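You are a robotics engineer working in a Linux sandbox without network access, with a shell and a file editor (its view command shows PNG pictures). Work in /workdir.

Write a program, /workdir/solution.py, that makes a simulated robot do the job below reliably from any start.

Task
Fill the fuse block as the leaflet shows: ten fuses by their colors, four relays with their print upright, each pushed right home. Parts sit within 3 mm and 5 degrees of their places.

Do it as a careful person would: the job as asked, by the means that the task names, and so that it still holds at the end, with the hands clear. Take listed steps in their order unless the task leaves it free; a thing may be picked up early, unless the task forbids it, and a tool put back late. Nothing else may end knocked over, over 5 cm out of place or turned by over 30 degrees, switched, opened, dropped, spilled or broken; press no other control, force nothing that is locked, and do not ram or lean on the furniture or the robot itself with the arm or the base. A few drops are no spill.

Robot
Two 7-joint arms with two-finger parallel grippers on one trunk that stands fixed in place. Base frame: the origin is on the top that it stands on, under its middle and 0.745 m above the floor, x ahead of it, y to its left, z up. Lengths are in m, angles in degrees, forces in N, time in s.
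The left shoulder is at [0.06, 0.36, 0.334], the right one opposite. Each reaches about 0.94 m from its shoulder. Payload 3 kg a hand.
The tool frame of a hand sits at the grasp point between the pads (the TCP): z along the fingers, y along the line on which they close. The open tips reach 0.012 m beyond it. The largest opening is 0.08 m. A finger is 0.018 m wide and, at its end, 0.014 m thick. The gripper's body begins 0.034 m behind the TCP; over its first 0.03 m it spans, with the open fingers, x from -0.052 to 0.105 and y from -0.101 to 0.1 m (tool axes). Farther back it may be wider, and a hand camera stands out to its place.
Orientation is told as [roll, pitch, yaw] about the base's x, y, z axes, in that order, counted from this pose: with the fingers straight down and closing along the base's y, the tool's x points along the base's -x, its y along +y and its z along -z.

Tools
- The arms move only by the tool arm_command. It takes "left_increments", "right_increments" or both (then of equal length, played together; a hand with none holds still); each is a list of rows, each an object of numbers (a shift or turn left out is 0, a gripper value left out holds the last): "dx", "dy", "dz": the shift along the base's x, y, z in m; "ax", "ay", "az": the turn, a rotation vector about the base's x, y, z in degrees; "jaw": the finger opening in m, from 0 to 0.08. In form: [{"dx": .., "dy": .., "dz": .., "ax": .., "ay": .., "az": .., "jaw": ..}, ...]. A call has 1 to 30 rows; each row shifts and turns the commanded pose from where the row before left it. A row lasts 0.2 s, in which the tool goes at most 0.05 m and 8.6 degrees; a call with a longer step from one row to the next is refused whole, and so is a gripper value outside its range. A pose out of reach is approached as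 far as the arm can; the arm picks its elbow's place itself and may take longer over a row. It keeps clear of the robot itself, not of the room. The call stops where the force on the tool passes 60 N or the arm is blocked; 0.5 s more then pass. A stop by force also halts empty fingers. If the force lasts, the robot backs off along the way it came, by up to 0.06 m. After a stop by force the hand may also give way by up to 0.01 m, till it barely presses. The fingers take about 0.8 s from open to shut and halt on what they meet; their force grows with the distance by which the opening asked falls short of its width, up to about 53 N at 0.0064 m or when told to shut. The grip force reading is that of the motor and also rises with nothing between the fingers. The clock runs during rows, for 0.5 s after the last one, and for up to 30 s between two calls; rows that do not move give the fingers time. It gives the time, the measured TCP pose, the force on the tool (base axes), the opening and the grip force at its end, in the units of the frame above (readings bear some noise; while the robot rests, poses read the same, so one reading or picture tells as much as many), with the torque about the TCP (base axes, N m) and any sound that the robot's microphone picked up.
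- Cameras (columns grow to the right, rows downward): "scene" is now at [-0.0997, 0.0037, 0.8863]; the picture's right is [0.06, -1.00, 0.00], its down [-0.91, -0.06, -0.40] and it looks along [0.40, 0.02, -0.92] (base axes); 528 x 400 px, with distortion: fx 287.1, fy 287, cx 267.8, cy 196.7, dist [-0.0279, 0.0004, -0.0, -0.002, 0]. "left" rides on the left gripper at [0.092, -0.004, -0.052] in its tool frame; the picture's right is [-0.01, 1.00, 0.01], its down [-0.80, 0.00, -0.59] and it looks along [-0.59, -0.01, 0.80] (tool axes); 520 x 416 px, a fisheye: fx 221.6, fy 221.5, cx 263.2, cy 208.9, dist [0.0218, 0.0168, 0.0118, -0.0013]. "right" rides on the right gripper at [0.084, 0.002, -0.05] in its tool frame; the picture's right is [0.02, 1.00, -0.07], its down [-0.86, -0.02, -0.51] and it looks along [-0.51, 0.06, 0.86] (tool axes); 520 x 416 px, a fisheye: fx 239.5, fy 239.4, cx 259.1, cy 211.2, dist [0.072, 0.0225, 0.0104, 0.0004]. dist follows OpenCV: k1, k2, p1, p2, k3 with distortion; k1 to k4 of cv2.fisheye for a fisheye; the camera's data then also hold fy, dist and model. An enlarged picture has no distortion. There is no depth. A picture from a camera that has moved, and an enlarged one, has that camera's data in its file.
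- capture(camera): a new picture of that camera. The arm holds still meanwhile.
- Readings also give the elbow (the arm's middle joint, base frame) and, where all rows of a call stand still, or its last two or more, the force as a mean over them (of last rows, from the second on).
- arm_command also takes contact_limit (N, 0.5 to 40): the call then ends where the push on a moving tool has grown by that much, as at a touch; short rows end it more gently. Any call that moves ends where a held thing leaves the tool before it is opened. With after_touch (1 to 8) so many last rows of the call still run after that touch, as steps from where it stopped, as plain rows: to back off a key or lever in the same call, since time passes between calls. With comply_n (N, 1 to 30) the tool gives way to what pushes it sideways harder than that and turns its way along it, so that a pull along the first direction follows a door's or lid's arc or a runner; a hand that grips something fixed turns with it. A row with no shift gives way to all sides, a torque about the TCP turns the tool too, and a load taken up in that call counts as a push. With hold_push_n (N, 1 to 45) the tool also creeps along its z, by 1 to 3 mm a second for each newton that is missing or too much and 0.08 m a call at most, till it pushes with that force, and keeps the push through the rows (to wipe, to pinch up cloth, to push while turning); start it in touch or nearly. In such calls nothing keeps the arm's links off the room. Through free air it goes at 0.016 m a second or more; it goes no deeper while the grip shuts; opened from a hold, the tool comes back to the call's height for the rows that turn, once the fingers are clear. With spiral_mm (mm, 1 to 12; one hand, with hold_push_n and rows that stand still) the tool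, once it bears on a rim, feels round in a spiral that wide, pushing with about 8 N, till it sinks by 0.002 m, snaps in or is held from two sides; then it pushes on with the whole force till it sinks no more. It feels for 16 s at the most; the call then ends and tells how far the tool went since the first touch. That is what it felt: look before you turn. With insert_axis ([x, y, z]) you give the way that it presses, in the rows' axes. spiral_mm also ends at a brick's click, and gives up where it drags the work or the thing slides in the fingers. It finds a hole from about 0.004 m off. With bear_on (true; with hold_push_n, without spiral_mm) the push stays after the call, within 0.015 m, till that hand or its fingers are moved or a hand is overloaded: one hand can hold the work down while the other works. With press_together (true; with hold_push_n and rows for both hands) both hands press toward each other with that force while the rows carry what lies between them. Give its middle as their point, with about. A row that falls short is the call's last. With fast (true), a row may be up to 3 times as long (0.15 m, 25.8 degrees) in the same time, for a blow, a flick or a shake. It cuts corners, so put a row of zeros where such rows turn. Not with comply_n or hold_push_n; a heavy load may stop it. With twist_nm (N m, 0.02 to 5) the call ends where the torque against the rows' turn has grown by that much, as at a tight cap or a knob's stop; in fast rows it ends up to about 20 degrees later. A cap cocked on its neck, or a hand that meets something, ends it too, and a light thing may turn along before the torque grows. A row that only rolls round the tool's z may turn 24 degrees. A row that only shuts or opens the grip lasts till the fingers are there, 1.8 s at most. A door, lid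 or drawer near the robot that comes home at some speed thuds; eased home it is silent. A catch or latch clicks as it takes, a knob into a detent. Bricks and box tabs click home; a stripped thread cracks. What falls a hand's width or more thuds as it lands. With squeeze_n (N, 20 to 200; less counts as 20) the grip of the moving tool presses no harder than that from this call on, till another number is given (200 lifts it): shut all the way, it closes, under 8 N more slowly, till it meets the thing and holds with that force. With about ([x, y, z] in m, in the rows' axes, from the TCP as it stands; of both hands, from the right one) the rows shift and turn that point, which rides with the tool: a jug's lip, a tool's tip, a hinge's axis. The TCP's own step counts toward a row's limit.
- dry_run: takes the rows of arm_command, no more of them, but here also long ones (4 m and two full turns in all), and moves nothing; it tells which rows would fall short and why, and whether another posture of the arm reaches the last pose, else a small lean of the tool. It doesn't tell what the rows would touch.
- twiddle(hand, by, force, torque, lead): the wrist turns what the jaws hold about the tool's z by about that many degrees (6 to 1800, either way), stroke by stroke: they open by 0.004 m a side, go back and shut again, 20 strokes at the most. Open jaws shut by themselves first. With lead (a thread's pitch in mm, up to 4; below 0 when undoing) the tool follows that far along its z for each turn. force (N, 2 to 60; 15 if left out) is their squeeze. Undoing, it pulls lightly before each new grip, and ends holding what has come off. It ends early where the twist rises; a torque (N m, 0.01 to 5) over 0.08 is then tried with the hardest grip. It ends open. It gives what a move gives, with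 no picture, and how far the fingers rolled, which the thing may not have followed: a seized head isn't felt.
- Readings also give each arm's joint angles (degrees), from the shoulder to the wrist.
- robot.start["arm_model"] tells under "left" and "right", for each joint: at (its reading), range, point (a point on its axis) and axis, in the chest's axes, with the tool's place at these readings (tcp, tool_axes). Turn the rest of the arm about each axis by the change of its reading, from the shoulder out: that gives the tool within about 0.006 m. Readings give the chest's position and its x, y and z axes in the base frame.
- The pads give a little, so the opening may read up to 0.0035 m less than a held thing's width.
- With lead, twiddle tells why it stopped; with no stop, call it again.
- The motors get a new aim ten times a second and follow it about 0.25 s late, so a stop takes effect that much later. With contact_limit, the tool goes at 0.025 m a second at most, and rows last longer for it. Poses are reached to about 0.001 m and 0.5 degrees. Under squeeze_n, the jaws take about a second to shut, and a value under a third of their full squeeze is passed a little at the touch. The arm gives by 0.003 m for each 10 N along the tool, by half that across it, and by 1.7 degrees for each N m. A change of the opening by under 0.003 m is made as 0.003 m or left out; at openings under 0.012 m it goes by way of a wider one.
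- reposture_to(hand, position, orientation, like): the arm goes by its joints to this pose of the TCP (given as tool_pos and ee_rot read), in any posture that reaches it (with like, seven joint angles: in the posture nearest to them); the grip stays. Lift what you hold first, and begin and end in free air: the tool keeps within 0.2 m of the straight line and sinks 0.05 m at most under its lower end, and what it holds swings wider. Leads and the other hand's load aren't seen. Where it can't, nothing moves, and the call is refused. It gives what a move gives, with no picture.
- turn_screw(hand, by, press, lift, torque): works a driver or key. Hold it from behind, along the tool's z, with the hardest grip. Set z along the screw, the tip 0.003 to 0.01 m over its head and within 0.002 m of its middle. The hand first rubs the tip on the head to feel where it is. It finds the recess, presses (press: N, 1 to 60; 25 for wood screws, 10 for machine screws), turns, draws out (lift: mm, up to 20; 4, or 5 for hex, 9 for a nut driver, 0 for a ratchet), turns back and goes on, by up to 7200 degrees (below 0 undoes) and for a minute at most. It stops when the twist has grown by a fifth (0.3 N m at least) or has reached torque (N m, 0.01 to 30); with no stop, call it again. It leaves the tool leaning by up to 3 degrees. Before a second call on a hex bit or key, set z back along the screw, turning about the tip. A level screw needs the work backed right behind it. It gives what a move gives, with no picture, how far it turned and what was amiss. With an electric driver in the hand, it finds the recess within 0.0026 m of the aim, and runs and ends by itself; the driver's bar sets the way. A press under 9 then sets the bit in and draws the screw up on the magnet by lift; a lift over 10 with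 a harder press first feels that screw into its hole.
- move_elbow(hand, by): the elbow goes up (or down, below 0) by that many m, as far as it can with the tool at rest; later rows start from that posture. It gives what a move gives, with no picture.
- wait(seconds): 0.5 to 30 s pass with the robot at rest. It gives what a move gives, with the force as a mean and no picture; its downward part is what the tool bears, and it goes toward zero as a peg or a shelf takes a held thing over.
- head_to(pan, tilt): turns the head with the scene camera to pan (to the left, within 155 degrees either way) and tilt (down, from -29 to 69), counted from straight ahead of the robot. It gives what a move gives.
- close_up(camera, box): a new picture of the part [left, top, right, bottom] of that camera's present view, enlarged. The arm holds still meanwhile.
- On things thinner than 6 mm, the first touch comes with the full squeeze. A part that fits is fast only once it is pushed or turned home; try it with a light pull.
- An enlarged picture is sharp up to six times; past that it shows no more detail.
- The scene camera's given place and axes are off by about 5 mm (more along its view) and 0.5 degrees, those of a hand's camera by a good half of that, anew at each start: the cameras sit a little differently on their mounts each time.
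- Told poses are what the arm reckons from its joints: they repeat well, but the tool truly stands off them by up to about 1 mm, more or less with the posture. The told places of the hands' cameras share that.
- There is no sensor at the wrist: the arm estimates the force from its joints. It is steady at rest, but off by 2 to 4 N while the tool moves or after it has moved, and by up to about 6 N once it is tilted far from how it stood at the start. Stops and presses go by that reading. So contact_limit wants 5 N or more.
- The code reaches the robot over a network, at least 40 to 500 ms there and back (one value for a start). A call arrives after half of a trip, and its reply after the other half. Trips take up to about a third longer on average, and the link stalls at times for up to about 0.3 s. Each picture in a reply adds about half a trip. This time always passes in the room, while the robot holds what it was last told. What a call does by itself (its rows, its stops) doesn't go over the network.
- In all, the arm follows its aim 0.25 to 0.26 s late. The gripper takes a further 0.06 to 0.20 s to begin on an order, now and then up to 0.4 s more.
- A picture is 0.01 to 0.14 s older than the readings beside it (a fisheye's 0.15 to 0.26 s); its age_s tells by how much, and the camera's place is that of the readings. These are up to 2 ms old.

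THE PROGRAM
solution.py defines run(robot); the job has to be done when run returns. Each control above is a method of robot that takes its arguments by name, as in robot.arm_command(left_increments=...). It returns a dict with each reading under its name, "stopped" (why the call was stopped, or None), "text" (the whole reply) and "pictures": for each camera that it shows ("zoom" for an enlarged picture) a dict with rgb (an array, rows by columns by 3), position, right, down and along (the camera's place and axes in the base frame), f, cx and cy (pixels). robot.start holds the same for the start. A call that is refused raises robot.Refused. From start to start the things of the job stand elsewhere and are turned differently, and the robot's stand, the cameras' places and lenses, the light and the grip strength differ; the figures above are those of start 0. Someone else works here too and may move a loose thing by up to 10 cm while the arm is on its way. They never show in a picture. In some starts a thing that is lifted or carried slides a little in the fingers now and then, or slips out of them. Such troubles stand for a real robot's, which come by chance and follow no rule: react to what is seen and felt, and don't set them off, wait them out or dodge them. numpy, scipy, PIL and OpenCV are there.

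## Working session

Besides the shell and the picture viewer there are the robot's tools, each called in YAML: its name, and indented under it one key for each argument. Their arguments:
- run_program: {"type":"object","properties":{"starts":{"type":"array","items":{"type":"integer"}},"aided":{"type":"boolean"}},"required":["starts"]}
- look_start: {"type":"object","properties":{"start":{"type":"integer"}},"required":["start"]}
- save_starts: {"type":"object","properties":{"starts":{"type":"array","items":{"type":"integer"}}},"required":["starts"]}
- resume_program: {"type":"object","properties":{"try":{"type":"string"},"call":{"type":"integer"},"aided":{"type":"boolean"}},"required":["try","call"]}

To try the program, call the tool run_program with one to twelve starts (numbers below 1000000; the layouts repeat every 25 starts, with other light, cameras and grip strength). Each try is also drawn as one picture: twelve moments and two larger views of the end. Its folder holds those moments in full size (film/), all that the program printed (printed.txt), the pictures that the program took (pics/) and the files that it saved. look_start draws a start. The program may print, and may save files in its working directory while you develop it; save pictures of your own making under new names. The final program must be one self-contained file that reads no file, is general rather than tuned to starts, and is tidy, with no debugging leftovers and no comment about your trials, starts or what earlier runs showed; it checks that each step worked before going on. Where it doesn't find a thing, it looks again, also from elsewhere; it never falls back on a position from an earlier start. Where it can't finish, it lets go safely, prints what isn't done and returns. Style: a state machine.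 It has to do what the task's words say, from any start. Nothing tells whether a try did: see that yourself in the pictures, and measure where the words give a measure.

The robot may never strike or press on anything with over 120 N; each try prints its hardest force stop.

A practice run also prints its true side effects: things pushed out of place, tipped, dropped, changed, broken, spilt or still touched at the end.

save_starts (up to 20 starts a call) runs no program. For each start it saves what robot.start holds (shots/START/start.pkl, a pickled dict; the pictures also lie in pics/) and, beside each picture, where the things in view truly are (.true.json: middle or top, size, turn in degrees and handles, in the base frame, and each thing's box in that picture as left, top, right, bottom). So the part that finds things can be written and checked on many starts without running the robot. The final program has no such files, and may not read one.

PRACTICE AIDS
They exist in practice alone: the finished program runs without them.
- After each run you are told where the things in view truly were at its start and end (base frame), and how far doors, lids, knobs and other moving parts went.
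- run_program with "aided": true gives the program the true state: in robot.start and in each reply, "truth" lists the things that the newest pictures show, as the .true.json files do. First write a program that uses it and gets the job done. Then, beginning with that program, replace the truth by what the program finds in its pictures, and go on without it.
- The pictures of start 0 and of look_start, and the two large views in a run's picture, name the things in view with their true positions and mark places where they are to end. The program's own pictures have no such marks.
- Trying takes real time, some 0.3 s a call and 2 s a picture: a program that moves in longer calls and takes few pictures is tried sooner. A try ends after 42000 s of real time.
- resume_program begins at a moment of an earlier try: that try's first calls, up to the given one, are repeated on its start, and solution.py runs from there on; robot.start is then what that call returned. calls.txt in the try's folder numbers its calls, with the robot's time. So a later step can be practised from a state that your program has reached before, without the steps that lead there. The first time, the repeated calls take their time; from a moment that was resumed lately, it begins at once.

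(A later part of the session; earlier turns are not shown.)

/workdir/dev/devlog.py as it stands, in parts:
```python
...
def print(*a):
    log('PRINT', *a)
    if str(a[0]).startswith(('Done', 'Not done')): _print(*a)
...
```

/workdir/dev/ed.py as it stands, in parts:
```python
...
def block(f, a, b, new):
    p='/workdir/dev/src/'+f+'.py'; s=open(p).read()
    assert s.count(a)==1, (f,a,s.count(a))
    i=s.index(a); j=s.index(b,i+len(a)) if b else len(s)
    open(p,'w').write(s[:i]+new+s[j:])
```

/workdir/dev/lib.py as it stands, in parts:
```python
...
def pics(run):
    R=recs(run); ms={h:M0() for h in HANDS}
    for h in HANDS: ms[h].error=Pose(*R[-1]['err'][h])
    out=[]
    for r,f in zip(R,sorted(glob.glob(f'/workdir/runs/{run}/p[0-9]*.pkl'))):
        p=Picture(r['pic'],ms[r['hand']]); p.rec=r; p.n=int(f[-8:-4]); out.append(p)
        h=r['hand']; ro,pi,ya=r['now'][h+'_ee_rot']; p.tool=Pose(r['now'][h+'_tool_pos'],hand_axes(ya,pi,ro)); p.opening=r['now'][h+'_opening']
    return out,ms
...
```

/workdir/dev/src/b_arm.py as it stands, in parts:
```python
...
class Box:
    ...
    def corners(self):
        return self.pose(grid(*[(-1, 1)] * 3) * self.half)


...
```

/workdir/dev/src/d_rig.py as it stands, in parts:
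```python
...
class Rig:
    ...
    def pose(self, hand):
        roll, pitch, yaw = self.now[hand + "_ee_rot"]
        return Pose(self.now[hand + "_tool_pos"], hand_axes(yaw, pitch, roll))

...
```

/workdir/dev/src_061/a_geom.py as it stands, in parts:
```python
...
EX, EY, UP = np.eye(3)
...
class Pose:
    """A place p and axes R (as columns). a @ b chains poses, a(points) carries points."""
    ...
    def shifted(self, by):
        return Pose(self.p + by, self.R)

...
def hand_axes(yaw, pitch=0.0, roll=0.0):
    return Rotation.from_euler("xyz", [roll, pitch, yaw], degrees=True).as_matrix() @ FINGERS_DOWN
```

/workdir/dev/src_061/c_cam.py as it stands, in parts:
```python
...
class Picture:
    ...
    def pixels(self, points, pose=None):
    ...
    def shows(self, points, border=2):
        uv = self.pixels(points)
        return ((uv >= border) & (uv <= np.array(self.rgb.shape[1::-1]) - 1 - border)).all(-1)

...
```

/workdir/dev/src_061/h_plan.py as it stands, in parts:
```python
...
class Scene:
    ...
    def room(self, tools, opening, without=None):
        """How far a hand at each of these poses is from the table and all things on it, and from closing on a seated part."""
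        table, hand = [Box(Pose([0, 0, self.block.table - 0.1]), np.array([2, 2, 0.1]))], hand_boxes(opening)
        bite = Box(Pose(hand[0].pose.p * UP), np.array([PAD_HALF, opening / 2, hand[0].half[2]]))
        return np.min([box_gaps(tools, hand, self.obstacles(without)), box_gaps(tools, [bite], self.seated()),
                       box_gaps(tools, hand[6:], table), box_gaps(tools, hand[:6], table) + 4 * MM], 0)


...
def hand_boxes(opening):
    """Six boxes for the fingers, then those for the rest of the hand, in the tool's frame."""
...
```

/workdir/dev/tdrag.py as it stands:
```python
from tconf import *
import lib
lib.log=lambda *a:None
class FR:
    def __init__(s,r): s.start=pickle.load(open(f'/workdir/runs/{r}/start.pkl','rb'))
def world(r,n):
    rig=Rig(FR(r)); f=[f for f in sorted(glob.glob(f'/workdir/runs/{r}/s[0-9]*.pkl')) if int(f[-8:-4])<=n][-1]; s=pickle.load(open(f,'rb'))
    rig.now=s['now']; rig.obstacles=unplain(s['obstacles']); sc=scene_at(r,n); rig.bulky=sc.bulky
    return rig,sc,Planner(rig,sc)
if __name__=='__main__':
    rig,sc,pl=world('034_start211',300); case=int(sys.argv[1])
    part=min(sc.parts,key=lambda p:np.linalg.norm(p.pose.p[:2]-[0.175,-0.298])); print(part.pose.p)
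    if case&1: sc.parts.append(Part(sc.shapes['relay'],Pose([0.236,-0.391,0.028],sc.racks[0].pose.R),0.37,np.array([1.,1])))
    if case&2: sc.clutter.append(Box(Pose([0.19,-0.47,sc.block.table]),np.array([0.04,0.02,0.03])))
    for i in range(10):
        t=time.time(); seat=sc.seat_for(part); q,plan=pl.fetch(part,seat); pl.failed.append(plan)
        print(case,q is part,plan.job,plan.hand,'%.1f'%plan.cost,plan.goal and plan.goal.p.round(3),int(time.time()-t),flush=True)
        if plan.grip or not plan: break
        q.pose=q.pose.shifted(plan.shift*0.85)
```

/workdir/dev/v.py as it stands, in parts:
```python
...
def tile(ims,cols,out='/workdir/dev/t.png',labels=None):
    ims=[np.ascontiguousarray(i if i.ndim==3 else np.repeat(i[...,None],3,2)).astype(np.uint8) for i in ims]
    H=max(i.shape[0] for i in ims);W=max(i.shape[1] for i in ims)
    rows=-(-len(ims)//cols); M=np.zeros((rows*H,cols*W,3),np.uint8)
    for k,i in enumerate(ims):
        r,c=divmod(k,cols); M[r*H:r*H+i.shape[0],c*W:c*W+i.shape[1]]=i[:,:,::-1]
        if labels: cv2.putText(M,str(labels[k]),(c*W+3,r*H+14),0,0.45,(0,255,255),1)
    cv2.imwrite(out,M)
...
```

View /workdir/dev/t.png

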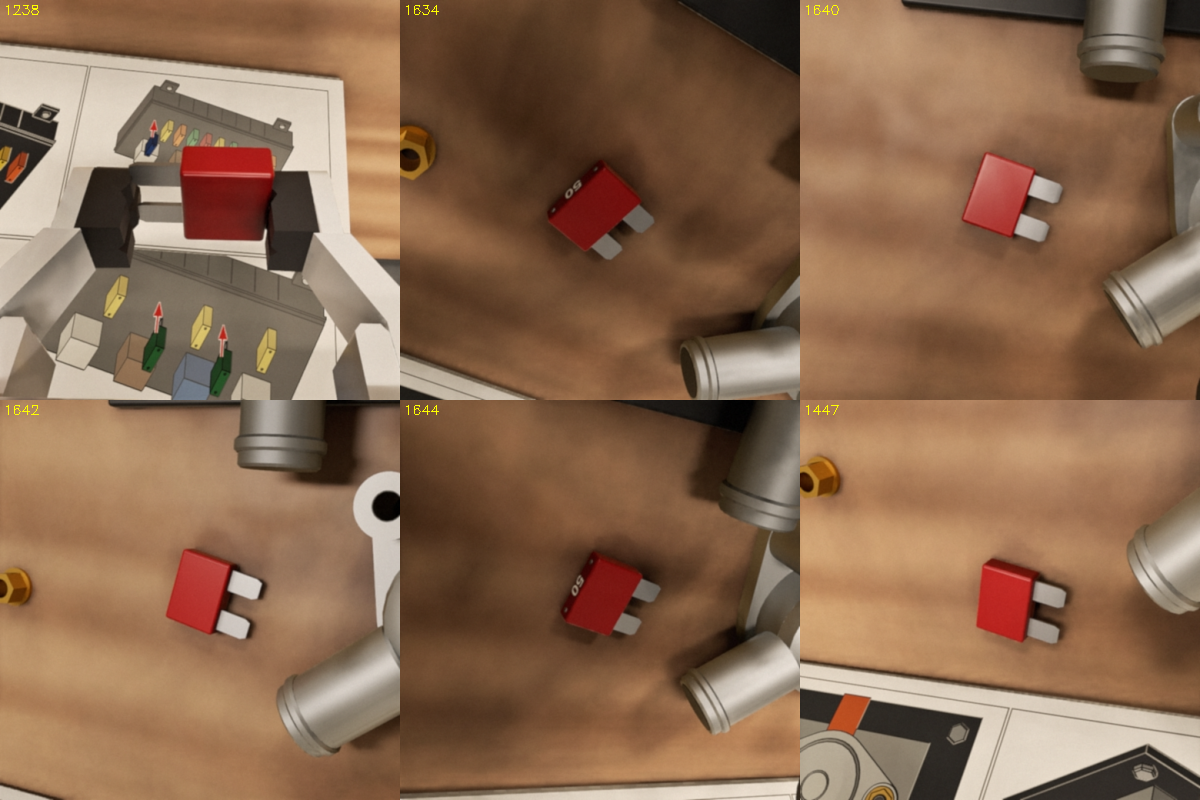

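```bash
cd /workdir/dev; cat src/h_plan.py
```

```text
@dataclass(eq=False)
class Part:
    shape: Shape
    pose: Pose
    score: float
    colour: np.ndarray
    print_read: bool = False


def precedence(score, shape):
    """Which of two fits at one place counts. The top of a relay alone looks much like a fuse."""
    return score + 0.1 * (shape.name == "relay")


class Scene:
    """What is known of the things on the table."""

    def __init__(self, block, sheets):
        self.block, self.sheets = block, sheets
        self.shapes = {"fuse": fuse_shape(block.scale), "relay": relay_shape(block.scale)}
        self.seats, self.parts, self.racks, self.bulky, self.clutter, self.misses = [], [], [], [], [], []
        self.spots, self.foreseeing = None, False
        # The hands meet beside the block, so that a part that slips doesn't fall among the seated ones.
        y = block.pose.p[1]
        self.meeting = np.array([0.35, np.clip(y - np.copysign(0.25, y), -0.13, 0.13), 0.17])

    @contextmanager
    def filled_up(self):
        """Within this, the block takes up the room that it will once it is full."""
        self.foreseeing = True
        yield
        self.foreseeing = False

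    def home(self, seat):
        """The pose of a part that is right home in a seat."""
        place = self.block.at(SEATS[seat.kind][seat.number])
        return Pose(place + self.shapes[seat.kind].half[2] * UP, self.block.pose.R)

    def add(self, part):
        """Note a part that was seen, unless a better fit is known at its place."""
        rivals = [other for other in self.parts if part and other.pose.gap(part.pose)[0] < 0.014]
        if part and all(precedence(part.score, part.shape) > precedence(other.score, other.shape) for other in rivals):
            self.parts = [other for other in self.parts if other not in rivals] + [part]

    def remove(self, part):
        self.parts = [other for other in self.parts if other is not part]

    def doubt(self, part):
        """It grows as a part's fit gets poorer, and with each time that nothing was got at its place."""
        return max(0, 0.6 - part.score + 0.1 * sum(np.linalg.norm(part.pose.p - miss) < 0.01 for miss in self.misses))

    def sure(self, part):
        return self.doubt(part) < 0.125

    def matches(self):
        """For each empty seat the loose part of its colour, as far as there is one."""
        seats = [seat for seat in self.seats if not seat.filled]
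        gaps = np.array([[colour_gap(seat.colour, part.colour) + 9 * (seat.kind != part.shape.name) for part in self.parts]
                         for seat in seats]).reshape(len(seats), len(self.parts))
        doubt = np.array([self.doubt(part) for part in self.parts])
        costs = np.where((gaps < 0.6) & (doubt < 0.45), gaps + doubt, 9)
        return {seats[i]: self.parts[j] for i, j in zip(*linear_sum_assignment(costs)) if costs[i, j] < 9}

    def complete(self, surely=False):
        """Whether a part is known for each empty seat."""
        known = [part for part in self.matches().values() if not surely or self.sure(part)]
        return len(known) == sum(not seat.filled for seat in self.seats)

    def seat_for(self, part):
        return next((seat for seat, match in self.matches().items() if match is part), None)

    def seated(self, full=False):
        return [Box(self.home(seat), self.shapes[seat.kind].half) for seat in self.seats if seat.filled or full]

    def solids(self):
        """Boxes for all that has a known shape, but for the loose parts."""
        return TRUNK + [sheet.box for sheet in self.sheets] + self.block.boxes + self.racks + self.bulky + self.seated(self.foreseeing)

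    def fits_body(self, shape, pose):
        """Whether there is room for the body of a loose part at pose."""
        outside = pose.p[2] > self.block.table and min(box.distance(pose.p) for box in self.solids()) > 2 * MM
        return outside and box_gaps([pose], shape.boxes(Pose())[:1], self.block.boxes + self.racks + self.seated())[0] > -5 * MM

    def fits_pins(self, shape, pose):
        """Whether there is room for its pins. They go into a rack anywhere, but into the block only at a seat."""
        pins = shape.boxes(Pose())[1]
        at_seat = np.linalg.norm((self.block.at(SEATS[shape.name]) - pose(pins.pose.p))[:, :2], axis=1).min() < 7 * MM
        return box_gaps([pose], [pins], self.seated() + ([] if at_seat else self.block.boxes[:1]))[0] > -5 * MM

    def off_table(self, point):
        """How far a point is from those that are known to be well inside the table's edges."""
        return np.linalg.norm((self.spots - point)[:, :2], axis=1).min()

    def screens(self, centre):
        """The boxes that may hide something at centre."""
        return [Box(box.pose, box.half - MM) for box in self.solids()[len(TRUNK):] if 0 < box.distance(centre) < 0.07]

    def loose(self, without=None):
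        return [box for part in self.parts if part is not without for box in part.shape.boxes(part.pose)]

    def obstacles(self, without=None):
        return self.solids() + self.clutter + self.loose(without)

    def room(self, tools, opening, without=None):
        """How far a hand at each of these poses is from the table and all things on it, and from closing on a seated part."""
        table, hand = [Box(Pose([0, 0, self.block.table - 0.1]), np.array([2, 2, 0.1]))], hand_boxes(opening)
        bite = Box(Pose(hand[0].pose.p * UP), np.array([PAD_HALF, opening / 2, hand[0].half[2]]))
        return np.min([box_gaps(tools, hand, self.obstacles(without)), box_gaps(tools, [bite], self.seated()),
                       box_gaps(tools, hand[6:], table), box_gaps(tools, hand[:6], table) + 4 * MM], 0)


# ---------------------------------------------------------------- grips
# A grip is the tool's pose in the frame of the part that it holds.

TIP, PAD_BACK, PAD_HALF = 12.3 * MM, 6 * MM, 9 * MM
TRAVEL_HEIGHT = 0.1
GIVE = 0.014  # how far the arm gives under a firm push


def hand_boxes(opening):
    """Six boxes for the fingers, then those for the rest of the hand, in the tool's frame."""
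    inner = opening / 2 / MM
    spans = [((-wide, wide), (side * inner, side * (inner + thick)), along) for side in (1, -1)
             for wide, thick, along in ((9, 14.5, (-6, 12.3)), (10, 20, (-13, -6)), (11, 27, (-34, -13)))]
    spans += [((-24, 24), (-103, 103), (-130, -32)), ((-54, -24), (-20, 20), (-85, -43)),
              ((73, 103), (-25, 25), (-90, -47)), ((103, 115), (-25, 25), (-90, -58)),
              ((24, 73), (-20, 20), (-95, -65)),
              ((-46, 46), (-46, 46), (-250, -105))]
    return [Box(Pose(ends.mean(1)), np.ptp(ends, axis=1) / 2) for ends in np.array(spans) * MM]


def pad_reach(R, direction):
    """How far the pads of a tool with axes R reach beyond the TCP in a direction."""
    across, _, along = direction @ R
    return PAD_HALF * abs(across) + max(TIP * along, -PAD_BACK * along)


def above(tool):
    """The pose straight above at which the whole hand is at travelling height."""
    lowest = min(tool(box.corners())[:, 2].min() for box in hand_boxes(0.04))
    return tool.shifted(UP * max(TRAVEL_HEIGHT + 0.012 - lowest, 0))


def entry(hand, tool):
    """Where travel ends on the way to a pose: above it, but aside from the mast and the arms' feet."""
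    pose = above(tool)
    for y, keep in ((0, 0.19), (0.36 * SIDE[hand], 0.26), (-0.36 * SIDE[hand], 0.28)):
        away = (pose.p - [0.06 * bool(y), y, 0]) * [1, 1, 0]
        pose = pose.shifted(unit(away) * max(keep - np.linalg.norm(away), 0))
    return pose


def grip_width(shape, grip):
    return abs(grip.R[:, 1]).round() @ (2 * (shape.half - grip.p * UP))


def free_top(shape, grip):
    """How much of the body's top end the pads leave free."""
    return shape.half[2] - grip.p[2] - pad_reach(grip.R, UP)


def grip_use(shape, grip, spare=0.0):
    """What a grip is good for, with so much to spare: to insert the part, to give it to the other hand, or only to move it."""
    camera, closing, along = grip.R[2]
    if along < -0.8 and shape.half[2] + grip.p[2] - pad_reach(grip.R, -UP) > 3 * MM + spare:
        return "insert"
    if abs(closing) < 0.3 and along > -0.17 and camera < 0.17 and free_top(shape, grip) > 8 * MM + spare:
        return "give"
    return "move"


def grips(shape, pose):
    """The ways to take a resting part from above, as (cost, grip)."""
    axes, plumb = np.eye(3), abs(pose.R[2]).argmax()
    down = -axes[plumb] * np.sign(pose.R[2, plumb])
    deepest = min(2 * shape.half[plumb] - 1.8 * MM, (17 if plumb == 2 else 21) * MM)
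    depths = [deepest] + [depth for depth in (14 * MM, 8 * MM) if depth < deepest]
    pad = grid(np.arange(-8.5, 9), [0], np.arange(-5.2, 12)) * MM
    for closing, side in itertools.permutations({0, 1, 2} - {plumb}):
        if shape.name == "fuse" and closing == 0:
            continue
        for flip, pitch, depth in itertools.product((1, -1), (0, 12, -12, 27, -27, 42), depths):
            y = flip * axes[closing]
            R = turn(y, pitch) @ np.stack([np.cross(y, down), y, down], 1)
            if closing == 2:
                shifts = [(1.2, -UP * shape.pin_length / 2)] if depth == deepest else []
            elif side == 2:
                shifts = [(0.0, 0 * UP), (0.4, 6 * MM * UP), (0.0, UP * (shape.half[2] - 13.4 * MM - pad_reach(R, UP)))]
            else:
                shifts = [(0.4 * abs(way), 6 * MM * way * axes[side]) for way in (0, 1, -1)]
            for cost, shift in shifts:
                grip = Pose(shift + down * (depth - shape.half[plumb] - pad_reach(R, down)), R)
                covered = (abs(grip(pad)) < shape.half).all(1).sum()
                if covered > 35:
                    yield cost + abs(pitch) / 30 + 30 / covered, grip


def taking_grip(shape, giving):
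    """The grip from the top with which the other hand takes a part over."""
    y = -giving.R[:, 1].round()
    depth = min(free_top(shape, giving) - 2.5 * MM, 13 * MM)
    return Pose(UP * (shape.half[2] - depth + TIP), np.stack([np.cross(UP, y), y, -UP], 1))


def ways_down(shape, grip):
    """For laying a held part down: its axes as it is let go, and as it then comes to rest."""
    ways = []
    for pitch in range(-25, 45, 5):
        held = hand_axes(0, pitch) @ grip.R.T
        plumb = held[:, 0 if shape.name == "fuse" else (abs(held[2]) - [0, 0, held[2, 2] < 0]).argmax()]
        fall = Rotation.align_vectors(UP, plumb * np.sign(plumb[2] + 1e-9))[0]
        ways.append((fall.magnitude() + abs(pitch) / 1000, held, fall.as_matrix() @ held))
    tilt, held, resting = min(ways, key=lambda way: way[0])
    return (resting if tilt < 0.12 else held), resting


# ---------------------------------------------------------------- planning

@dataclass
class Plan:
    """A hand's job at the table: the tool's pose, the posture above it, and what else that job needs."""
    cost: float
    hand: str = None
    tool: Pose = None
    posture: np.ndarray = None
    opening: float = 0.0
    grip: Pose = None
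    goal: Pose = None
    shift: tuple = (0.0, 0.0, 0.0)
    job: str = "fit"

    def __bool__(self):
        return bool(np.isfinite(self.cost))

    def route(self):
        return [entry(self.hand, self.tool), above(self.tool), self.tool, self.tool.shifted(self.shift)]


def cheapest(plans):
    return min(plans, key=lambda plan: plan.cost, default=Plan(np.inf))


class Planner:
    def __init__(self, rig, scene):
        self.rig, self.scene = rig, scene
        self.failed = []
        self.insert_costs = {}

    def forget(self):
        self.failed.clear()
        self.insert_costs.clear()

    def reachable(self, plans, most=10):
        """Of the cheapest plans for each hand, those that its arm can do, with their postures."""
        for plan in plans:
            gaps = [plan.tool.gap(old.tool) for old in self.failed if old.hand == plan.hand]
            plan.cost += 3 * sum(distance < 0.015 and angle < 20 for distance, angle in gaps)
        good = []
        for hand in HANDS:
            own = sorted((plan for plan in plans if plan and plan.hand == hand), key=lambda plan: plan.cost)
            own = [plan for plan in own if np.linalg.norm(plan.tool.p - self.rig.chain[hand].point[0]) < 0.92][:most]
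            routes = [plan.route() for plan in own]
            for plan, (cost, posture) in zip(own, own and self.rig.postures(hand, routes, self.rig.parked[OTHER[hand]])):
                plan.cost, plan.posture = plan.cost + cost, posture
            good += [plan for plan in own if plan]
        return good

    def insertion(self, hand, grip, seat, part):
        shape = part.shape
        goals = [self.scene.home(seat) @ Pose(R=turn(UP, half)) for half in ((0, 180) if seat.kind == "fuse" else (0,))]
        opening = grip_width(shape, grip) + 6 * MM
        room = self.scene.room([goal @ grip for goal in goals], opening, part)
        return cheapest(self.reachable([Plan(0.0, hand, goal @ grip, opening=opening, goal=goal, shift=-GIVE * UP)
                                        for goal, gap in zip(goals, room) if gap > MM]))

    def meeting(self, giver, shape, grip):
        """Plans for the giving and the taking hand to meet in a V."""
        rig, taker = self.rig, OTHER[giver]
        lean = 45 + np.degrees(np.arcsin(np.clip(grip.R[2, 2], -1, 1))) / 2
        best = (np.inf,)
        for shift in sorted(grid((0, 0.06), (0, -0.05, 0.05, -0.1, 0.1), (0, 0.07)), key=np.linalg.norm):
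            detour = 20 * np.linalg.norm(shift)
            if best[0] < detour + 3:
                break
            taking = Pose(self.scene.meeting + shift, hand_axes(-90 * SIDE[taker], -lean))
            giving = taking @ taking_grip(shape, grip).inverse() @ grip
            rise = UP * max(above(tool).p[2] - tool.p[2] for tool in (taking, giving))
            taking, giving = taking.shifted(rise), giving.shifted(rise)
            cost, posture = rig.postures(giver, [[giving, giving.backed(0.09)]])[0]
            if posture is not None:
                more, other = rig.postures(taker, [[taking.backed(0.09), taking.backed(0.04)]], posture)[0]
                if cost + more + detour < best[0]:
                    best = cost + more + detour, Plan(cost, giver, giving, posture), Plan(more, taker, taking, other)
        if not np.isfinite(best[0]):
            raise NoWay("the hands have no room to meet")
        return best[1:]

    def pressing(self, seat):
        top = self.scene.home(seat).shifted(UP * (self.scene.shapes[seat.kind].half[2] + TIP))
        yaws = range(0, 360, 180 if seat.kind == "fuse" else 90)
        return cheapest(self.reachable([Plan(0.0, hand, top @ Pose(R=hand_axes(yaw)), shift=-GIVE * UP) for hand in HANDS for yaw in yaws]))

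    def onward_cost(self, hand, grip, seat, part):
        """The cost of getting the part into its seat from this grip. A relay can be stood down and taken anew."""
        handed = grip_use(part.shape, grip) == "give"
        if handed:
            hand, grip = OTHER[hand], taking_grip(part.shape, grip)
        key = (hand, seat, *grip.R.round(2).ravel(), *grip.p.round(3))
        if key not in self.insert_costs:
            self.insert_costs[key] = self.insertion(hand, grip, seat, part).cost
        return min(0.6 * self.insert_costs[key], 6.0 if handed and seat.kind == "relay" else np.inf)

    def pick(self, part, pose, seat=None):
        """How to take a part that rests at pose: so that it can go on to seat or, without one, anyhow."""
        options = [(cost, grip) for cost, grip in grips(part.shape, pose)
                   if not seat or grip_use(part.shape, grip, 2.5 * MM) != "move"]
        plans = []
        for width, group in itertools.groupby(options, lambda option: grip_width(part.shape, option[1])):
            group = list(group)
            tools = [pose @ grip for _, grip in group]
            slacks = np.array([6, 4, 2.5]) * MM
            margins = np.array([np.minimum(self.scene.room(tools, width + 2 * slack, part), slack - MM) for slack in slacks])
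            for (cost, grip), tool, margin, slack in zip(group, tools, margins.max(0), slacks[margins.argmax(0)]):
                if margin > 0.7 * MM:
                    cost += max(0, 1.6 - margin / (2.5 * MM))
                    plans += [Plan(cost, hand, tool, opening=width + 2 * slack, grip=grip) for hand in HANDS]
        plans.sort(key=lambda plan: plan.cost)
        # Only so much of the onward cost counts as could be saved if the part lay better.
        plain = sorted(options, key=lambda option: option[0])[:8] if seat else []
        least = min(filter(np.isfinite, (self.onward_cost(hand, grip, seat, part) for hand in HANDS for _, grip in plain)), default=0)
        for first in range(0, len(plans), 16):
            batch = plans[first:first + 16]
            for plan in batch if seat else ():
                plan.cost += max(0, self.onward_cost(plan.hand, plan.grip, seat, part) - least)
            if best := cheapest(self.reachable(batch)):
                return best
        return Plan(np.inf)

    def laying(self, hand, grip, part, seat):
        """Where and how to lay the held part down so that it can best be taken again."""
        spots = self.scene.spots
        room = np.min([box.distance(spots) for box in self.scene.obstacles(part)], 0)
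        to_sheets = np.min([sheet.box.distance(spots) for sheet in self.scene.sheets], 0)
        costs = (np.linalg.norm(spots - self.rig.pose(hand).p, axis=1) + 1.5 * np.linalg.norm(spots - self.scene.meeting, axis=1)
                 + 15 * np.clip(0.065 - room, 0, 1) + 8 * np.clip(0.13 - to_sheets, 0, 1) + np.where(room > 0.035, 0, np.inf))
        held, resting = ways_down(part.shape, grip)
        opening = grip_width(part.shape, grip) + 10 * MM
        fingers = np.vstack([box.corners() for box in hand_boxes(opening)])
        lowest = min(part.shape.lowest(Pose(R=held)), (Pose(R=held) @ grip)(fingers)[:, 2].min() - MM)
        best = Plan(np.inf)
        for looked in range(20):
            if best.cost < 3 + 0.5 * looked or not np.isfinite(costs).any():
                break
            cost, spot = costs.min(), np.r_[spots[costs.argmin()][:2], self.scene.block.table]
            costs[np.linalg.norm(spots - spot, axis=1) < 0.06] = np.inf
            plans = [Plan(cost, hand, Pose(spot - lowest * UP, yaw @ held) @ grip, opening=opening,
                          goal=Pose(spot - part.shape.lowest(Pose(R=resting)) * UP, yaw @ resting))
                     for yaw in turn(UP, np.arange(0, 360, 30)[:, None])]
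            clear = self.scene.room([plan.tool for plan in plans], opening, part) > 4 * MM
            for plan in self.reachable(list(itertools.compress(plans, clear)), 12):
                if plan.cost < best.cost:
                    with self.scene.filled_up():
                        plan.cost += min(self.pick(part, plan.goal, seat).cost, 20)
                    best = cheapest([best, plan])
        return best

    def fitting_tools(self, part, opening, place, low, high):
        """Tool poses place(*values) that have room, for values within bounds. In a tight place the search closes in on them."""
        random = self.rig.random
        tried = random.uniform(low, high, (2500, len(low)))
        for _ in range(5):
            tools = [place(*values) for values in tried]
            room = self.scene.room(tools, opening, part)
            if (room > 0.5 * MM).sum() >= 150:
                break
            best = tried[np.argsort(-np.minimum(room, MM))[:250]]
            tried = np.clip(random.normal(np.tile(best, (10, 1)), 3), low, high)
        return list(itertools.compress(tools, room > 0.5 * MM))[:150]

    def holds_for_drag(self, part):
        """The ways to get hold of a part just to draw it along: pinched at any angle, under both fingertips or under one."""
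        shape, pose = part.shape, part.pose
        rise = abs(pose.R[2]).round() @ shape.half
        top = pose.p + UP * rise
        middle = top - pose.R[:, 2] * [1, 1, 0] * shape.pin_length / 2
        width = 2 * np.hypot(shape.half[1], shape.half[2] + shape.pin_length / 2) + 5 * MM

        def pinched(yaw, pitch, depth):
            R = hand_axes(yaw, pitch)
            return Pose(middle + UP * (pad_reach(R, -UP) - depth * MM) - 7 * MM * R[:, 2] * [1, 1, 0], R)

        def under_tips(yaw, pitch, roll, aside=0.0, half=0.012):
            R = hand_axes(yaw, pitch, roll - np.clip(roll, -5, 5))
            low = np.clip(10 * R[2, :2], -1, 1)
            return Pose(top + R @ [low[0] * PAD_HALF, np.sign(roll) * aside + low[1] * half, -TIP], R)

        def under_one_tip(*angles):
            return under_tips(*angles, 0.047, 5 * MM)

        tippy = rise / (3 * MM)
        for opening, place, (least, most), cost in ((width, pinched, (7, rise / MM + 3), 0.0), (0.0, under_tips, (-33, 33), tippy),
                                                    (0.08, under_one_tip, (-25, 25), tippy + 1)):
            tools = self.fitting_tools(part, opening, place, (-10, -35, least), (370, 55, most))
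            plans = [Plan(cost + 2 * abs(tool.R[2, :2]).sum(), hand, tool, opening=opening, job="wipe" if cost else "pinch")
                     for hand in HANDS for tool in tools]
            yield opening, self.reachable(plans, len(tools))

    def drag(self, part, seat):
        """How to draw a part out of a tight place. If one move can't do that: far from all the places where it has lain."""
        pieces, others = part.shape.boxes(Pose()), self.scene.obstacles(part)
        places = np.array([part.pose.p] + [old.goal.p - old.shift for old in self.failed if old.job in ("pinch", "wipe")])
        leeway, best = max(0.025, self.scene.off_table(part.pose.p)), Plan(np.inf)
        for (opening, starts), length in itertools.product(self.holds_for_drag(part), (0.025, 0.05, 0.1)):
            tracks = [np.arange(0, length + MM, 5 * MM)[:, None] * way for way in turn(UP, np.arange(0, 360, 7.5)[:, None]) @ EX]
            tracks = [track for track in tracks if self.scene.off_table(part.pose.p + track[-1]) < leeway]
            gaps = [box_gaps([part.pose.shifted(shift) for shift in track], pieces, others) for track in tracks]
            tracks = [track for track, gap in zip(tracks, gaps) if gap.min() > min(gap[0], 2 * MM) - MM and starts]
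            for track in tracks[::1 + len(tracks) // 10]:
                room = np.min([self.scene.room([start.tool.shifted(shift) for start in starts], opening, part)
                               for shift in track[::2]], 0)
                plans = [replace(start, cost=start.cost + 20 * length + max(0, 1 - gap / (5 * MM)), shift=track[-1])
                         for start, gap in zip(starts, room) if gap > 0.5 * MM]
                if cheapest(plans).cost + 1 < best.cost and (plan := cheapest(self.reachable(plans, 4))):
                    plan.goal = part.pose.shifted(plan.shift)
                    stuck = 15 + 15 * np.exp(-40 * np.linalg.norm(places - plan.goal.p, axis=1).min())
                    with self.scene.filled_up():
                        plan.cost += min(self.lift(part, plan.goal, seat).cost, stuck)
                    best = cheapest([best, plan])
        return best

    def lift(self, part, pose, seat):
        """How to take a part: for its seat if that goes well, else only to lay it down better."""
        plan = self.pick(part, pose, seat) if seat else Plan(np.inf)
        if plan.cost < 3:
            return plan
        moving, detour = self.pick(part, pose), 2.5 + (4 * seat.layings if seat else 0)
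        return plan if plan.cost < moving.cost + detour else replace(moving, cost=moving.cost + 2.5, job="move")

    def cramped(self, part):
        """Whether a part lies so near the block that it will be hard to get once that is full."""
        if self.scene.block.boxes[0].distance(part.pose.p) > 0.1:
            return False
        with self.scene.filled_up():
            return self.pick(part, part.pose).cost > 5.5

    def fetch(self, wanted, seat):
        """The next thing to do to get at a part, and the part to do it with: itself, or one that is in its way."""
        for part in sorted(self.scene.parts, key=lambda part: part.pose.gap(wanted.pose)[0]):
            if part.pose.gap(wanted.pose)[0] < 0.1:
                plan = self.lift(part, part.pose, seat if part is wanted else None)
                if plan.cost > 8:
                    plan = cheapest([plan, self.drag(part, self.scene.seat_for(part))])
                if plan:
                    return part, plan
        return wanted, Plan(np.inf)
```

```bash
cd /workdir/dev; cat tconf.py | head -30; cat src/i_eyes.py | sed -n 1,100p; cat src/c_cam.py
```

```text
from lib import *
import re
def unplain(o,shapes=None):
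    if isinstance(o,tuple) and o[0]=='Shape': return o[1]
    if isinstance(o,tuple) and isinstance(o[1],dict):
        c=globals()[o[0]]; x=c.__new__(c); x.__dict__.update({k:unplain(v) for k,v in o[1].items()}); return x
    if isinstance(o,list): return [unplain(x) for x in o]
    return o
def scene_at(r,n):
    f=[f for f in sorted(glob.glob(f'/workdir/runs/{r}/s[0-9]*.pkl')) if int(f[-8:-4])<=n][-1]
    sc=unplain(pickle.load(open(f,'rb'))['scene']); sc.shapes=Scene(sc.block,sc.sheets).shapes
    for p in sc.parts: p.shape=sc.shapes[p.shape]
    return sc
if __name__=='__main__':
  for d in sorted(sum((glob.glob(f'/workdir/runs/{a}*') for a in sys.argv[1:]),[])):
    r=d.split('/')[-1]; P={p.n:p for p in pics(r)[0]}; ok=0
    for l in open(d+'/log.txt'):
        m=re.match(r'\s+#(\d+)',l)
        if m: n=int(m[1])
        if l.startswith('PLAN'): pos=np.array(re.findall(r'\[(.*?)\]',l)[0].split(),float); job=re.search(r'(fit|move|pinch|wipe)',l)[1]
        if l.startswith('CONFIRM'):
            sc=scene_at(r,n); part=min(sc.parts,key=lambda p:np.linalg.norm(p.pose.p-pos)); p=P[n]; out=[]
            for extra in ([],[Box(p.tool@b.pose,b.half) for b in hand_boxes(p.opening)[:6]]):
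                f=Fitter([p],part.pose.p,screens=sc.screens(part.pose.p)+extra); w=f.weights(part.shape,part.pose).sum()
                fit=f.fit(part.shape,part.pose,(0.8,0.8,0,0,0,1),levels=(0,1,1,2,2)); out.append((w,f.score(part.shape,fit),fit))
            gap=out[0][2].gap(out[1][2])[0]/MM
            if gap>0.4 or min(o[1] for o in out)<0.4 or out[1][0]<22: print(r,n,job,part.shape.name,'w %.0f->%.0f score %.2f->%.2f shift %.1f->%.1f'%(out[0][0],out[1][0],out[0][1],out[1][1],*[o[2].gap(part.pose)[0]/MM for o in out]))
            else: ok+=1
    print(r,'same',ok)


# ---------------------------------------------------------------- looking at the table

def wall(points, yaw=0):
    """A wall right behind some points, facing the robot but for yaw."""
    R = turn(UP, yaw)
    return Box(Pose(R @ [np.max(points @ R[:, 0]) + 0.5, 0, 0.5], R), np.array([0.5, 2, 1]))


def orbit(centre, azimuth, tilt, distance):
    return centre + turn(UP, azimuth) @ turn(EY, tilt) @ UP * distance


class Eyes:
    """Takes the hand cameras round the table and keeps the scene up to date."""

    def __init__(self, rig, scene):
        self.rig, self.scene = rig, scene

    def close_up(self, hand, centre, reach):
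        across = (self.rig.pose(hand) @ self.rig.mount[hand].told).R.T[:2]
        return self.rig.zoom(hand, centre + reach * np.vstack([across, -across]))

    def fingers(self, hand, opening):
        return [Box(self.rig.pose(hand) @ box.pose, box.half) for box in hand_boxes(opening)[:6]]

    def views_of(self, centre, azimuths=(), reach=0.075, distance=0.22):
        """Close pictures from above and from two sides; the azimuths given are tried first."""
        hand = "right" if centre[1] < 0 else "left"
        self.rig.park(OTHER[hand])
        yaw = heading(centre - self.rig.chain[hand].point[0])
        screens, pictures = self.scene.screens(centre) + MAST, []
        sides = [*azimuths, *(yaw + np.array([100, -140, -60, 40, 160]))]
        for azimuth, tilt in [(0, 0)] + [(azimuth, tilt) for tilt in (33, 18) for azimuth in sides]:
            eye = orbit(centre, azimuth, tilt, distance)
            known = any(np.linalg.norm(eye - picture.pose.p) < 0.5 * distance * tilt / 33 for picture in pictures)
            if len(pictures) < 3 and not known and not any(box.hides(centre, eye) for box in screens):
                with suppress(NoWay):
                    self.rig.view(hand, eye, centre, yaw)
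                    pictures.append(self.close_up(hand, centre, reach))
        return pictures

    def study(self, shape, pose):
        """Look closely at what may be a part. Returns the part, or None."""
        pictures = self.views_of(pose.p, [heading(pose.R[:, 2])] if shape.name == "relay" else [])
        fitter = Fitter(pictures, pose.p, screens=self.scene.screens(pose.p))
        if not fitter.views:
            return None
        pose = fitter.settle(shape, pose, self.scene.block.table)
        # With its pins out of sight, only its print tells which way up a relay is.
        upright = shape.name == "relay" and (upright_print(pictures, shape, pose)
                                             or upright_print(pictures, shape, pose @ Pose(R=turn(EX, 180))))
        part = Part(shape, upright or pose, fitter.score(shape, pose), fitter.colour(shape, pose), bool(upright))
        log('STUDY', shape.name, pose.p.round(4), pose.R[:, 2].round(2), 'score %.2f hue %.0f sat %.2f' % (part.score, heading(part.colour), np.linalg.norm(part.colour)), bool(upright), len(pictures))  # DEV
        return part if part.score > 0.36 and self.scene.fits_body(shape, pose) and self.scene.fits_pins(shape, part.pose) else None

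    def sweep(self, shift):
        """Overlapping pictures of the table round the block; shift varies the places from which they are taken."""
        middle, pictures = self.scene.block.pose.p[1], []
        for index, y in enumerate(middle + np.arange(-0.39, 0.66, 0.13) + 0.04 * ((shift + 1) % 3 - 1)):
            hand, x = "right" if y < -0.05 else "left", (0.42, 0.27)[(index + shift) % 2]
            with suppress(NoWay):
                self.rig.park(OTHER[hand])
                self.rig.view(hand, np.array([x, np.clip(y, middle - 0.3, 0.5), 0.45]), np.array([max(x, 0.36), y, 0]), 0)
                for ahead in (0.17, 0.43):
                    pictures.append(self.rig.zoom(hand, np.array([ahead, y, 0]) + 0.2 * np.array([EX, -EX, EY, -EY])))
        if len(pictures) < 6:
            raise Trouble("the table can't be seen")
        return pictures

    def candidates(self, pictures, low, high, rests):
        """Likely loose parts as (shape, pose), for rests given as (kind, axes, height of the top in mm)."""
        scene, found = self.scene, []
        for kind, axes, top in rests:
            shape = scene.shapes[kind]
            half, height = abs(axes) @ shape.half, scene.block.table + top * MM * scene.block.scale
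            for score, x, y, yaw in find_tops(pictures, low, high, height, half[:2] - 0.2 * MM):
                found.append((score, shape, Pose([x, y, height - half[2]], turn(UP, yaw) @ axes)))
        fits, solids = [], scene.solids()
        for _, shape, pose in sorted(found, key=lambda item: -item[0]):
            if len(fits) < 70 and min(box.distance(pose.p) for box in solids) > 0 and not any(
                    score > 0.5 and np.linalg.norm(pose.p - other.p) < 0.01 for score, _, other in fits):
                fitter = Fitter(pictures, pose.p, screens=scene.screens(pose.p))
                if fitter.views:
                    pose = fitter.settle(shape, pose, scene.block.table)
                    fits.append((fitter.score(shape, pose), shape, pose))
        kept = []
        for score, shape, pose in sorted(fits, key=lambda fit: -precedence(*fit[:2])):
            if score > 0.33 and scene.fits_body(shape, pose) and all(np.linalg.norm(pose.p - other.p) > 0.014 for _, _, other in kept):
                kept.append((score, shape, pose))
                log('CAND', shape.name, pose.p.round(3), '%.2f' % score)  # DEV
        return kept

    def still_there(self, part, pictures):
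        fitter = Fitter(pictures, part.pose.p, screens=self.scene.screens(part.pose.p))
        if not fitter.views:
            return False
        fit = fitter.fit(part.shape, part.pose, (1, 1, 0, 0, 0, 2), count=64)
        return fitter.score(part.shape, fit) > 0.36 and np.hypot(*np.divide(fit.gap(part.pose), (1.5 * MM, 5))) < 1


# ---------------------------------------------------------------- pictures

class Picture:
    """A hand camera's picture. Its place follows the present calibration of that camera."""

    def __init__(self, data, mount):
        self.rgb = data.get("rgb")
        self.f = np.array([data["f"], data.get("fy", data["f"])], float)
        self.c = np.array([data["cx"], data["cy"]], float)
        self.k = np.array(data["dist"], float) if data.get("model") == "fisheye" else None
        axes = np.stack([data["right"], data["down"], data["along"]], 1)
        self.told = Pose(data["position"], Rotation.from_matrix(axes).as_matrix())
        self.mount = mount

    @property
    def pose(self):
        return self.told @ self.mount.error

    def pixels(self, points, pose=None):
        pose = pose or self.pose
        q = (np.asarray(points, float) - pose.p) @ pose.R
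        if self.k is None:
            return self.f * q[..., :2] / np.maximum(q[..., 2:], 1e-4) + self.c
        r = np.maximum(np.hypot(q[..., 0], q[..., 1]), 1e-9)
        angle = np.arctan2(r, q[..., 2])
        bent = angle * np.polyval(np.r_[self.k[::-1], 1], np.minimum(angle, 1.4) ** 2)
        return self.f * q[..., :2] * (bent / r)[..., None] + self.c

    def shows(self, points, border=2):
        uv = self.pixels(points)
        return ((uv >= border) & (uv <= np.array(self.rgb.shape[1::-1]) - 1 - border)).all(-1)

    def sample(self, points):
        return sample(self.rgb, self.pixels(points))


def sample(image, uv):
    """Image values at pixel places uv (..., 2), as floats."""
    shape = uv.shape[:-1]
    places = np.clip(uv, -1e4, 1e4).reshape(-1, shape[-1], 2).astype(np.float32)
    values = cv2.remap(np.asarray(image, np.float32), places, None, cv2.INTER_LINEAR, borderMode=cv2.BORDER_REPLICATE)
    return values.reshape(shape + image.shape[2:])


class Mount:
    """How a camera sits on its hand: as told, and the error that calibration has found."""

    def __init__(self, data, tool):
        self.error, self.white = Pose(), np.ones(3)
        self.lens = Picture(data, self)
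        self.told = tool.inverse() @ self.lens.told

    def tool_for(self, eye, target, yaw):
        """The tool's pose that puts the camera at eye, looking at target."""
        along = unit(np.subtract(target, eye))
        right = turn(UP, yaw) @ EY
        right = unit(right - along * (along @ right))
        return Pose(eye, np.stack([right, np.cross(along, right), along], 1)) @ self.told.inverse()
```

```bash
cd /workdir/dev; sed -n 100,167p src/i_eyes.py; cat > hit.py <<'E'
from tdrag import *
from v import tile
r='062_start4023'; rig,sc,pl=world(r,1631); P=pics(r)[0]
print('table',sc.block.table)
for b in sc.bulky: print('bulky',(b.pose.p-b.half).round(3),(b.pose.p+b.half).round(3))
for b in sc.clutter:
    if b.pose.p[1]>0.2 and b.pose.p[0]>0.35 and b.pose.p[1]<0.55: print('cl',(b.pose.p-b.half).round(3)[:2],(b.pose.p+b.half).round(3))
tool=Pose([0.4897,0.3408,0.0112],hand_axes(22.1,0.2,0.6)); print(sc.room([tool],0.08,sc.parts[-1]))
c=np.array([0.45,0.42,0.05]); good=[p for p in P if p.k is None and 1290<p.n<1440 and p.shows(c+0.09*np.array([EX,-EX,EY,-EY])).all()]
ims=[]
for p in good[:6]:
    im=cv2.resize(p.rgb.copy(),None,fx=1,fy=1)
    def draw(b,col):
        cs=b.corners(); uv=p.pixels(cs).astype(int)
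        for i in range(8):
            for j in (1,2,4):
                if not i&j: cv2.line(im,tuple(uv[i]),tuple(uv[i|j]),col,1)
    for b in sc.bulky: draw(Box(b.pose.shifted(UP*b.half[2]/2),b.half*[1,1,.5]),(255,0,0))
    for b in hand_boxes(0.08)[6:7]: draw(Box(tool@b.pose,b.half),(0,255,0))
    ims.append(cv2.resize(im,(440,440)))
tile(ims,3,labels=[str(p.n) for p in good[:6]])
E
python hit.py
```

```text
        return fitter.score(part.shape, fit) > 0.36 and np.hypot(*np.divide(fit.gap(part.pose), (1.5 * MM, 5))) < 1

    def survey(self, attempt):
        """Find the racks, the loose parts and all else on the table. Later attempts also look for parts in odd places."""
        scene, pictures = self.scene, self.sweep(attempt)
        low, high = np.array([[-0.04, -0.5], [0.64, 0.78]]) + [0, scene.block.pose.p[1]]
        scene.racks = find_racks(pictures, low, high - [0, 0.25], scene.block, scene.racks)
        # A rack that wasn't made out before has passed for something bulky.
        scene.bulky = [box for box in scene.bulky if all(box.distance(rack.pose.p) > 0 for rack in scene.racks)]
        table = TableMap(pictures, low, high, scene.block.table, scene.solids())
        scene.bulky = self.rig.bulky = scene.bulky + table.bulky(scene.solids())
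        lying, standing, on_end = turn(EY, 90), np.eye(3), turn(EX, 90)
        rests = [("fuse", lying, 8.9), ("fuse", standing, 39.6), ("relay", lying, 28), ("relay", standing, 45),
                 ("relay", standing, 37)]
        if attempt:
            rests += [("fuse", lying, top) for top in range(15, 76, 6)] + [("relay", lying, top) for top in range(51, 88, 6)]
            rests += [("fuse", axes, top) for axes in (standing, on_end) for top in (22, 29, 47, 62, 70)]
        doubtful = [part for part in scene.parts if not self.still_there(part, pictures)]
        scene.parts = [part for part in scene.parts if part not in doubtful]
        leads = [(part.score, part.shape, part.pose) for part in doubtful]
        leads += self.candidates(pictures, low, high - [0, 0.1 if attempt else 0.25], rests)
        for score, shape, pose in sorted(leads, key=lambda lead: (lead[0] < 0.44, -lead[2].p[1])):
            known = any(part.pose.gap(pose)[0] < 0.014 and scene.sure(part) for part in scene.matches().values())
            if not known and (score >= 0.44 or not scene.complete(surely=True)):
                scene.add(self.study(shape, pose))
        scene.clutter = table.clutter(scene.solids() + scene.loose())
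        spots = table.spots() if scene.spots is None else scene.spots
        scene.spots = spots[np.min([box.distance(spots) for box in scene.clutter + TRUNK], 0) > 0.035]

    def confirm(self, hand, part):
        """From above a part, unless it is hidden: check that it still lies there, and set its place as this hand sees it."""
        shape, pose = part.shape, part.pose
        screens = self.scene.screens(pose.p) + self.fingers(hand, self.rig.opening(hand))
        fitter = Fitter([self.close_up(hand, pose.p, 0.07)], pose.p, screens=screens)
        if not fitter.views or fitter.weights(shape, pose).sum() < 15:
            return True
        fit = fitter.fit(shape, pose, (0.8, 0.8, 0, 0, 0, 1), levels=(0, 1, 1, 2, 2))
        log('CONFIRM %.2f %.2f' % (fitter.score(shape, fit), fitter.score(shape, pose)), ((fit.p - pose.p) / MM).round(1))  # DEV
        if fit.gap(pose)[0] < (5 if fitter.score(shape, fit) > 0.45 else 2) * MM:
            part.pose = fit
        return fitter.score(shape, part.pose) > 0.25

    def grip_seen(self, hand, shape, grip, pictures):
        """The grip as pictures of the held part show it."""
        tool = self.rig.pose(hand)
        guess = tool @ grip.inverse()
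        fitter = Fitter(pictures, guess.p, 0.05, self.fingers(hand, grip_width(shape, grip) - 2 * MM))
        fits = [fitter.fit(shape, guess, (shift, 0.5, shift, 0.4, tilt, 0.4), tool.R, levels, 200)
                for shift, tilt, levels in ((0.7, 1.5, (1, 1, 2, 2, 2)), (2, 6, (0, 0, 1, 1, 2, 2, 2)),
                                            (5, 15, (0, 0, 0, 0, 1, 1, 1, 2, 2, 2)))]
        best = max(fits, key=lambda fit: fitter.score(shape, fit) - 0.01 * np.hypot(*np.divide(fit.gap(guess), (MM, 3))))
        for fit in fits: log('  GRIP %.2f' % fitter.score(shape, fit), ((fit.p - guess.p) @ tool.R / MM).round(1), (rotvec(fit.R @ guess.R.T) @ tool.R).round(1), '*' * (fit is best))  # DEV
        if fitter.score(shape, best) < 0.25:
            raise Trouble(f"the {shape.name} doesn't show between the fingers")
        return best.inverse() @ tool

    def standing_out(self, seat, pictures):
        """How far the part in a seat stands above its home, or infinity if none shows there."""
        shape, home = self.scene.shapes[seat.kind], self.scene.home(seat)
        fitter = Fitter(pictures, home.p, screens=self.scene.screens(home.p))
        if not fitter.views:
            raise Trouble(f"{seat} can't be seen")
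        fits = [fitter.fit(shape, home.shifted(rise * MM * UP), (0.5, 0.5, 1.5, 0, 0, 0.5), which=shape.on_body) for rise in (0, 4, 9)]
        best = max(fits, key=lambda fit: fitter.score(shape, fit, which=shape.on_body))
        log('SEAT', seat, '%.2f' % fitter.score(shape, best, which=shape.on_body), ((best.p - home.p) / MM).round(1))  # DEV
        shows = fitter.score(shape, best, which=shape.on_body) > (0.3 if seat.snapped else 0.42)
        height = best.p[2] - home.p[2]
        return height if shows and height > -3.5 * MM and colour_gap(seat.colour, fitter.colour(shape, best)) < 0.6 else np.inf
table -0.009529241437709723
bulky [ 0.29   0.341 -0.16 ] [0.42  0.511 0.14 ]
cl [0.329 0.189] [0.437 0.227 0.048]
cl [0.286 0.219] [0.442 0.242 0.048]
cl [0.281 0.234] [0.447 0.255 0.048]
cl [0.286 0.247] [0.449 0.265 0.048]
cl [0.289 0.257] [0.444 0.28  0.048]
cl [0.294 0.272] [0.407 0.307 0.048]
cl [0.434 0.444] [0.524 0.475 0.048]
cl [0.434 0.467] [0.512 0.49  0.048]
cl [0.434 0.482] [0.517 0.507 0.048]
cl [0.446 0.499] [0.524 0.527 0.048]
cl [0.534 0.504] [0.554 0.53  0.005]
cl [0.534 0.522] [0.554 0.542 0.005]
cl [0.534 0.537] [0.554 0.557 0.005]
cl [0.459 0.279] [0.484 0.295 0.01 ]
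cl [0.459 0.289] [0.482 0.307 0.01 ]
cl [0.534 0.447] [0.552 0.465 0.001]
[-0.0005]
```

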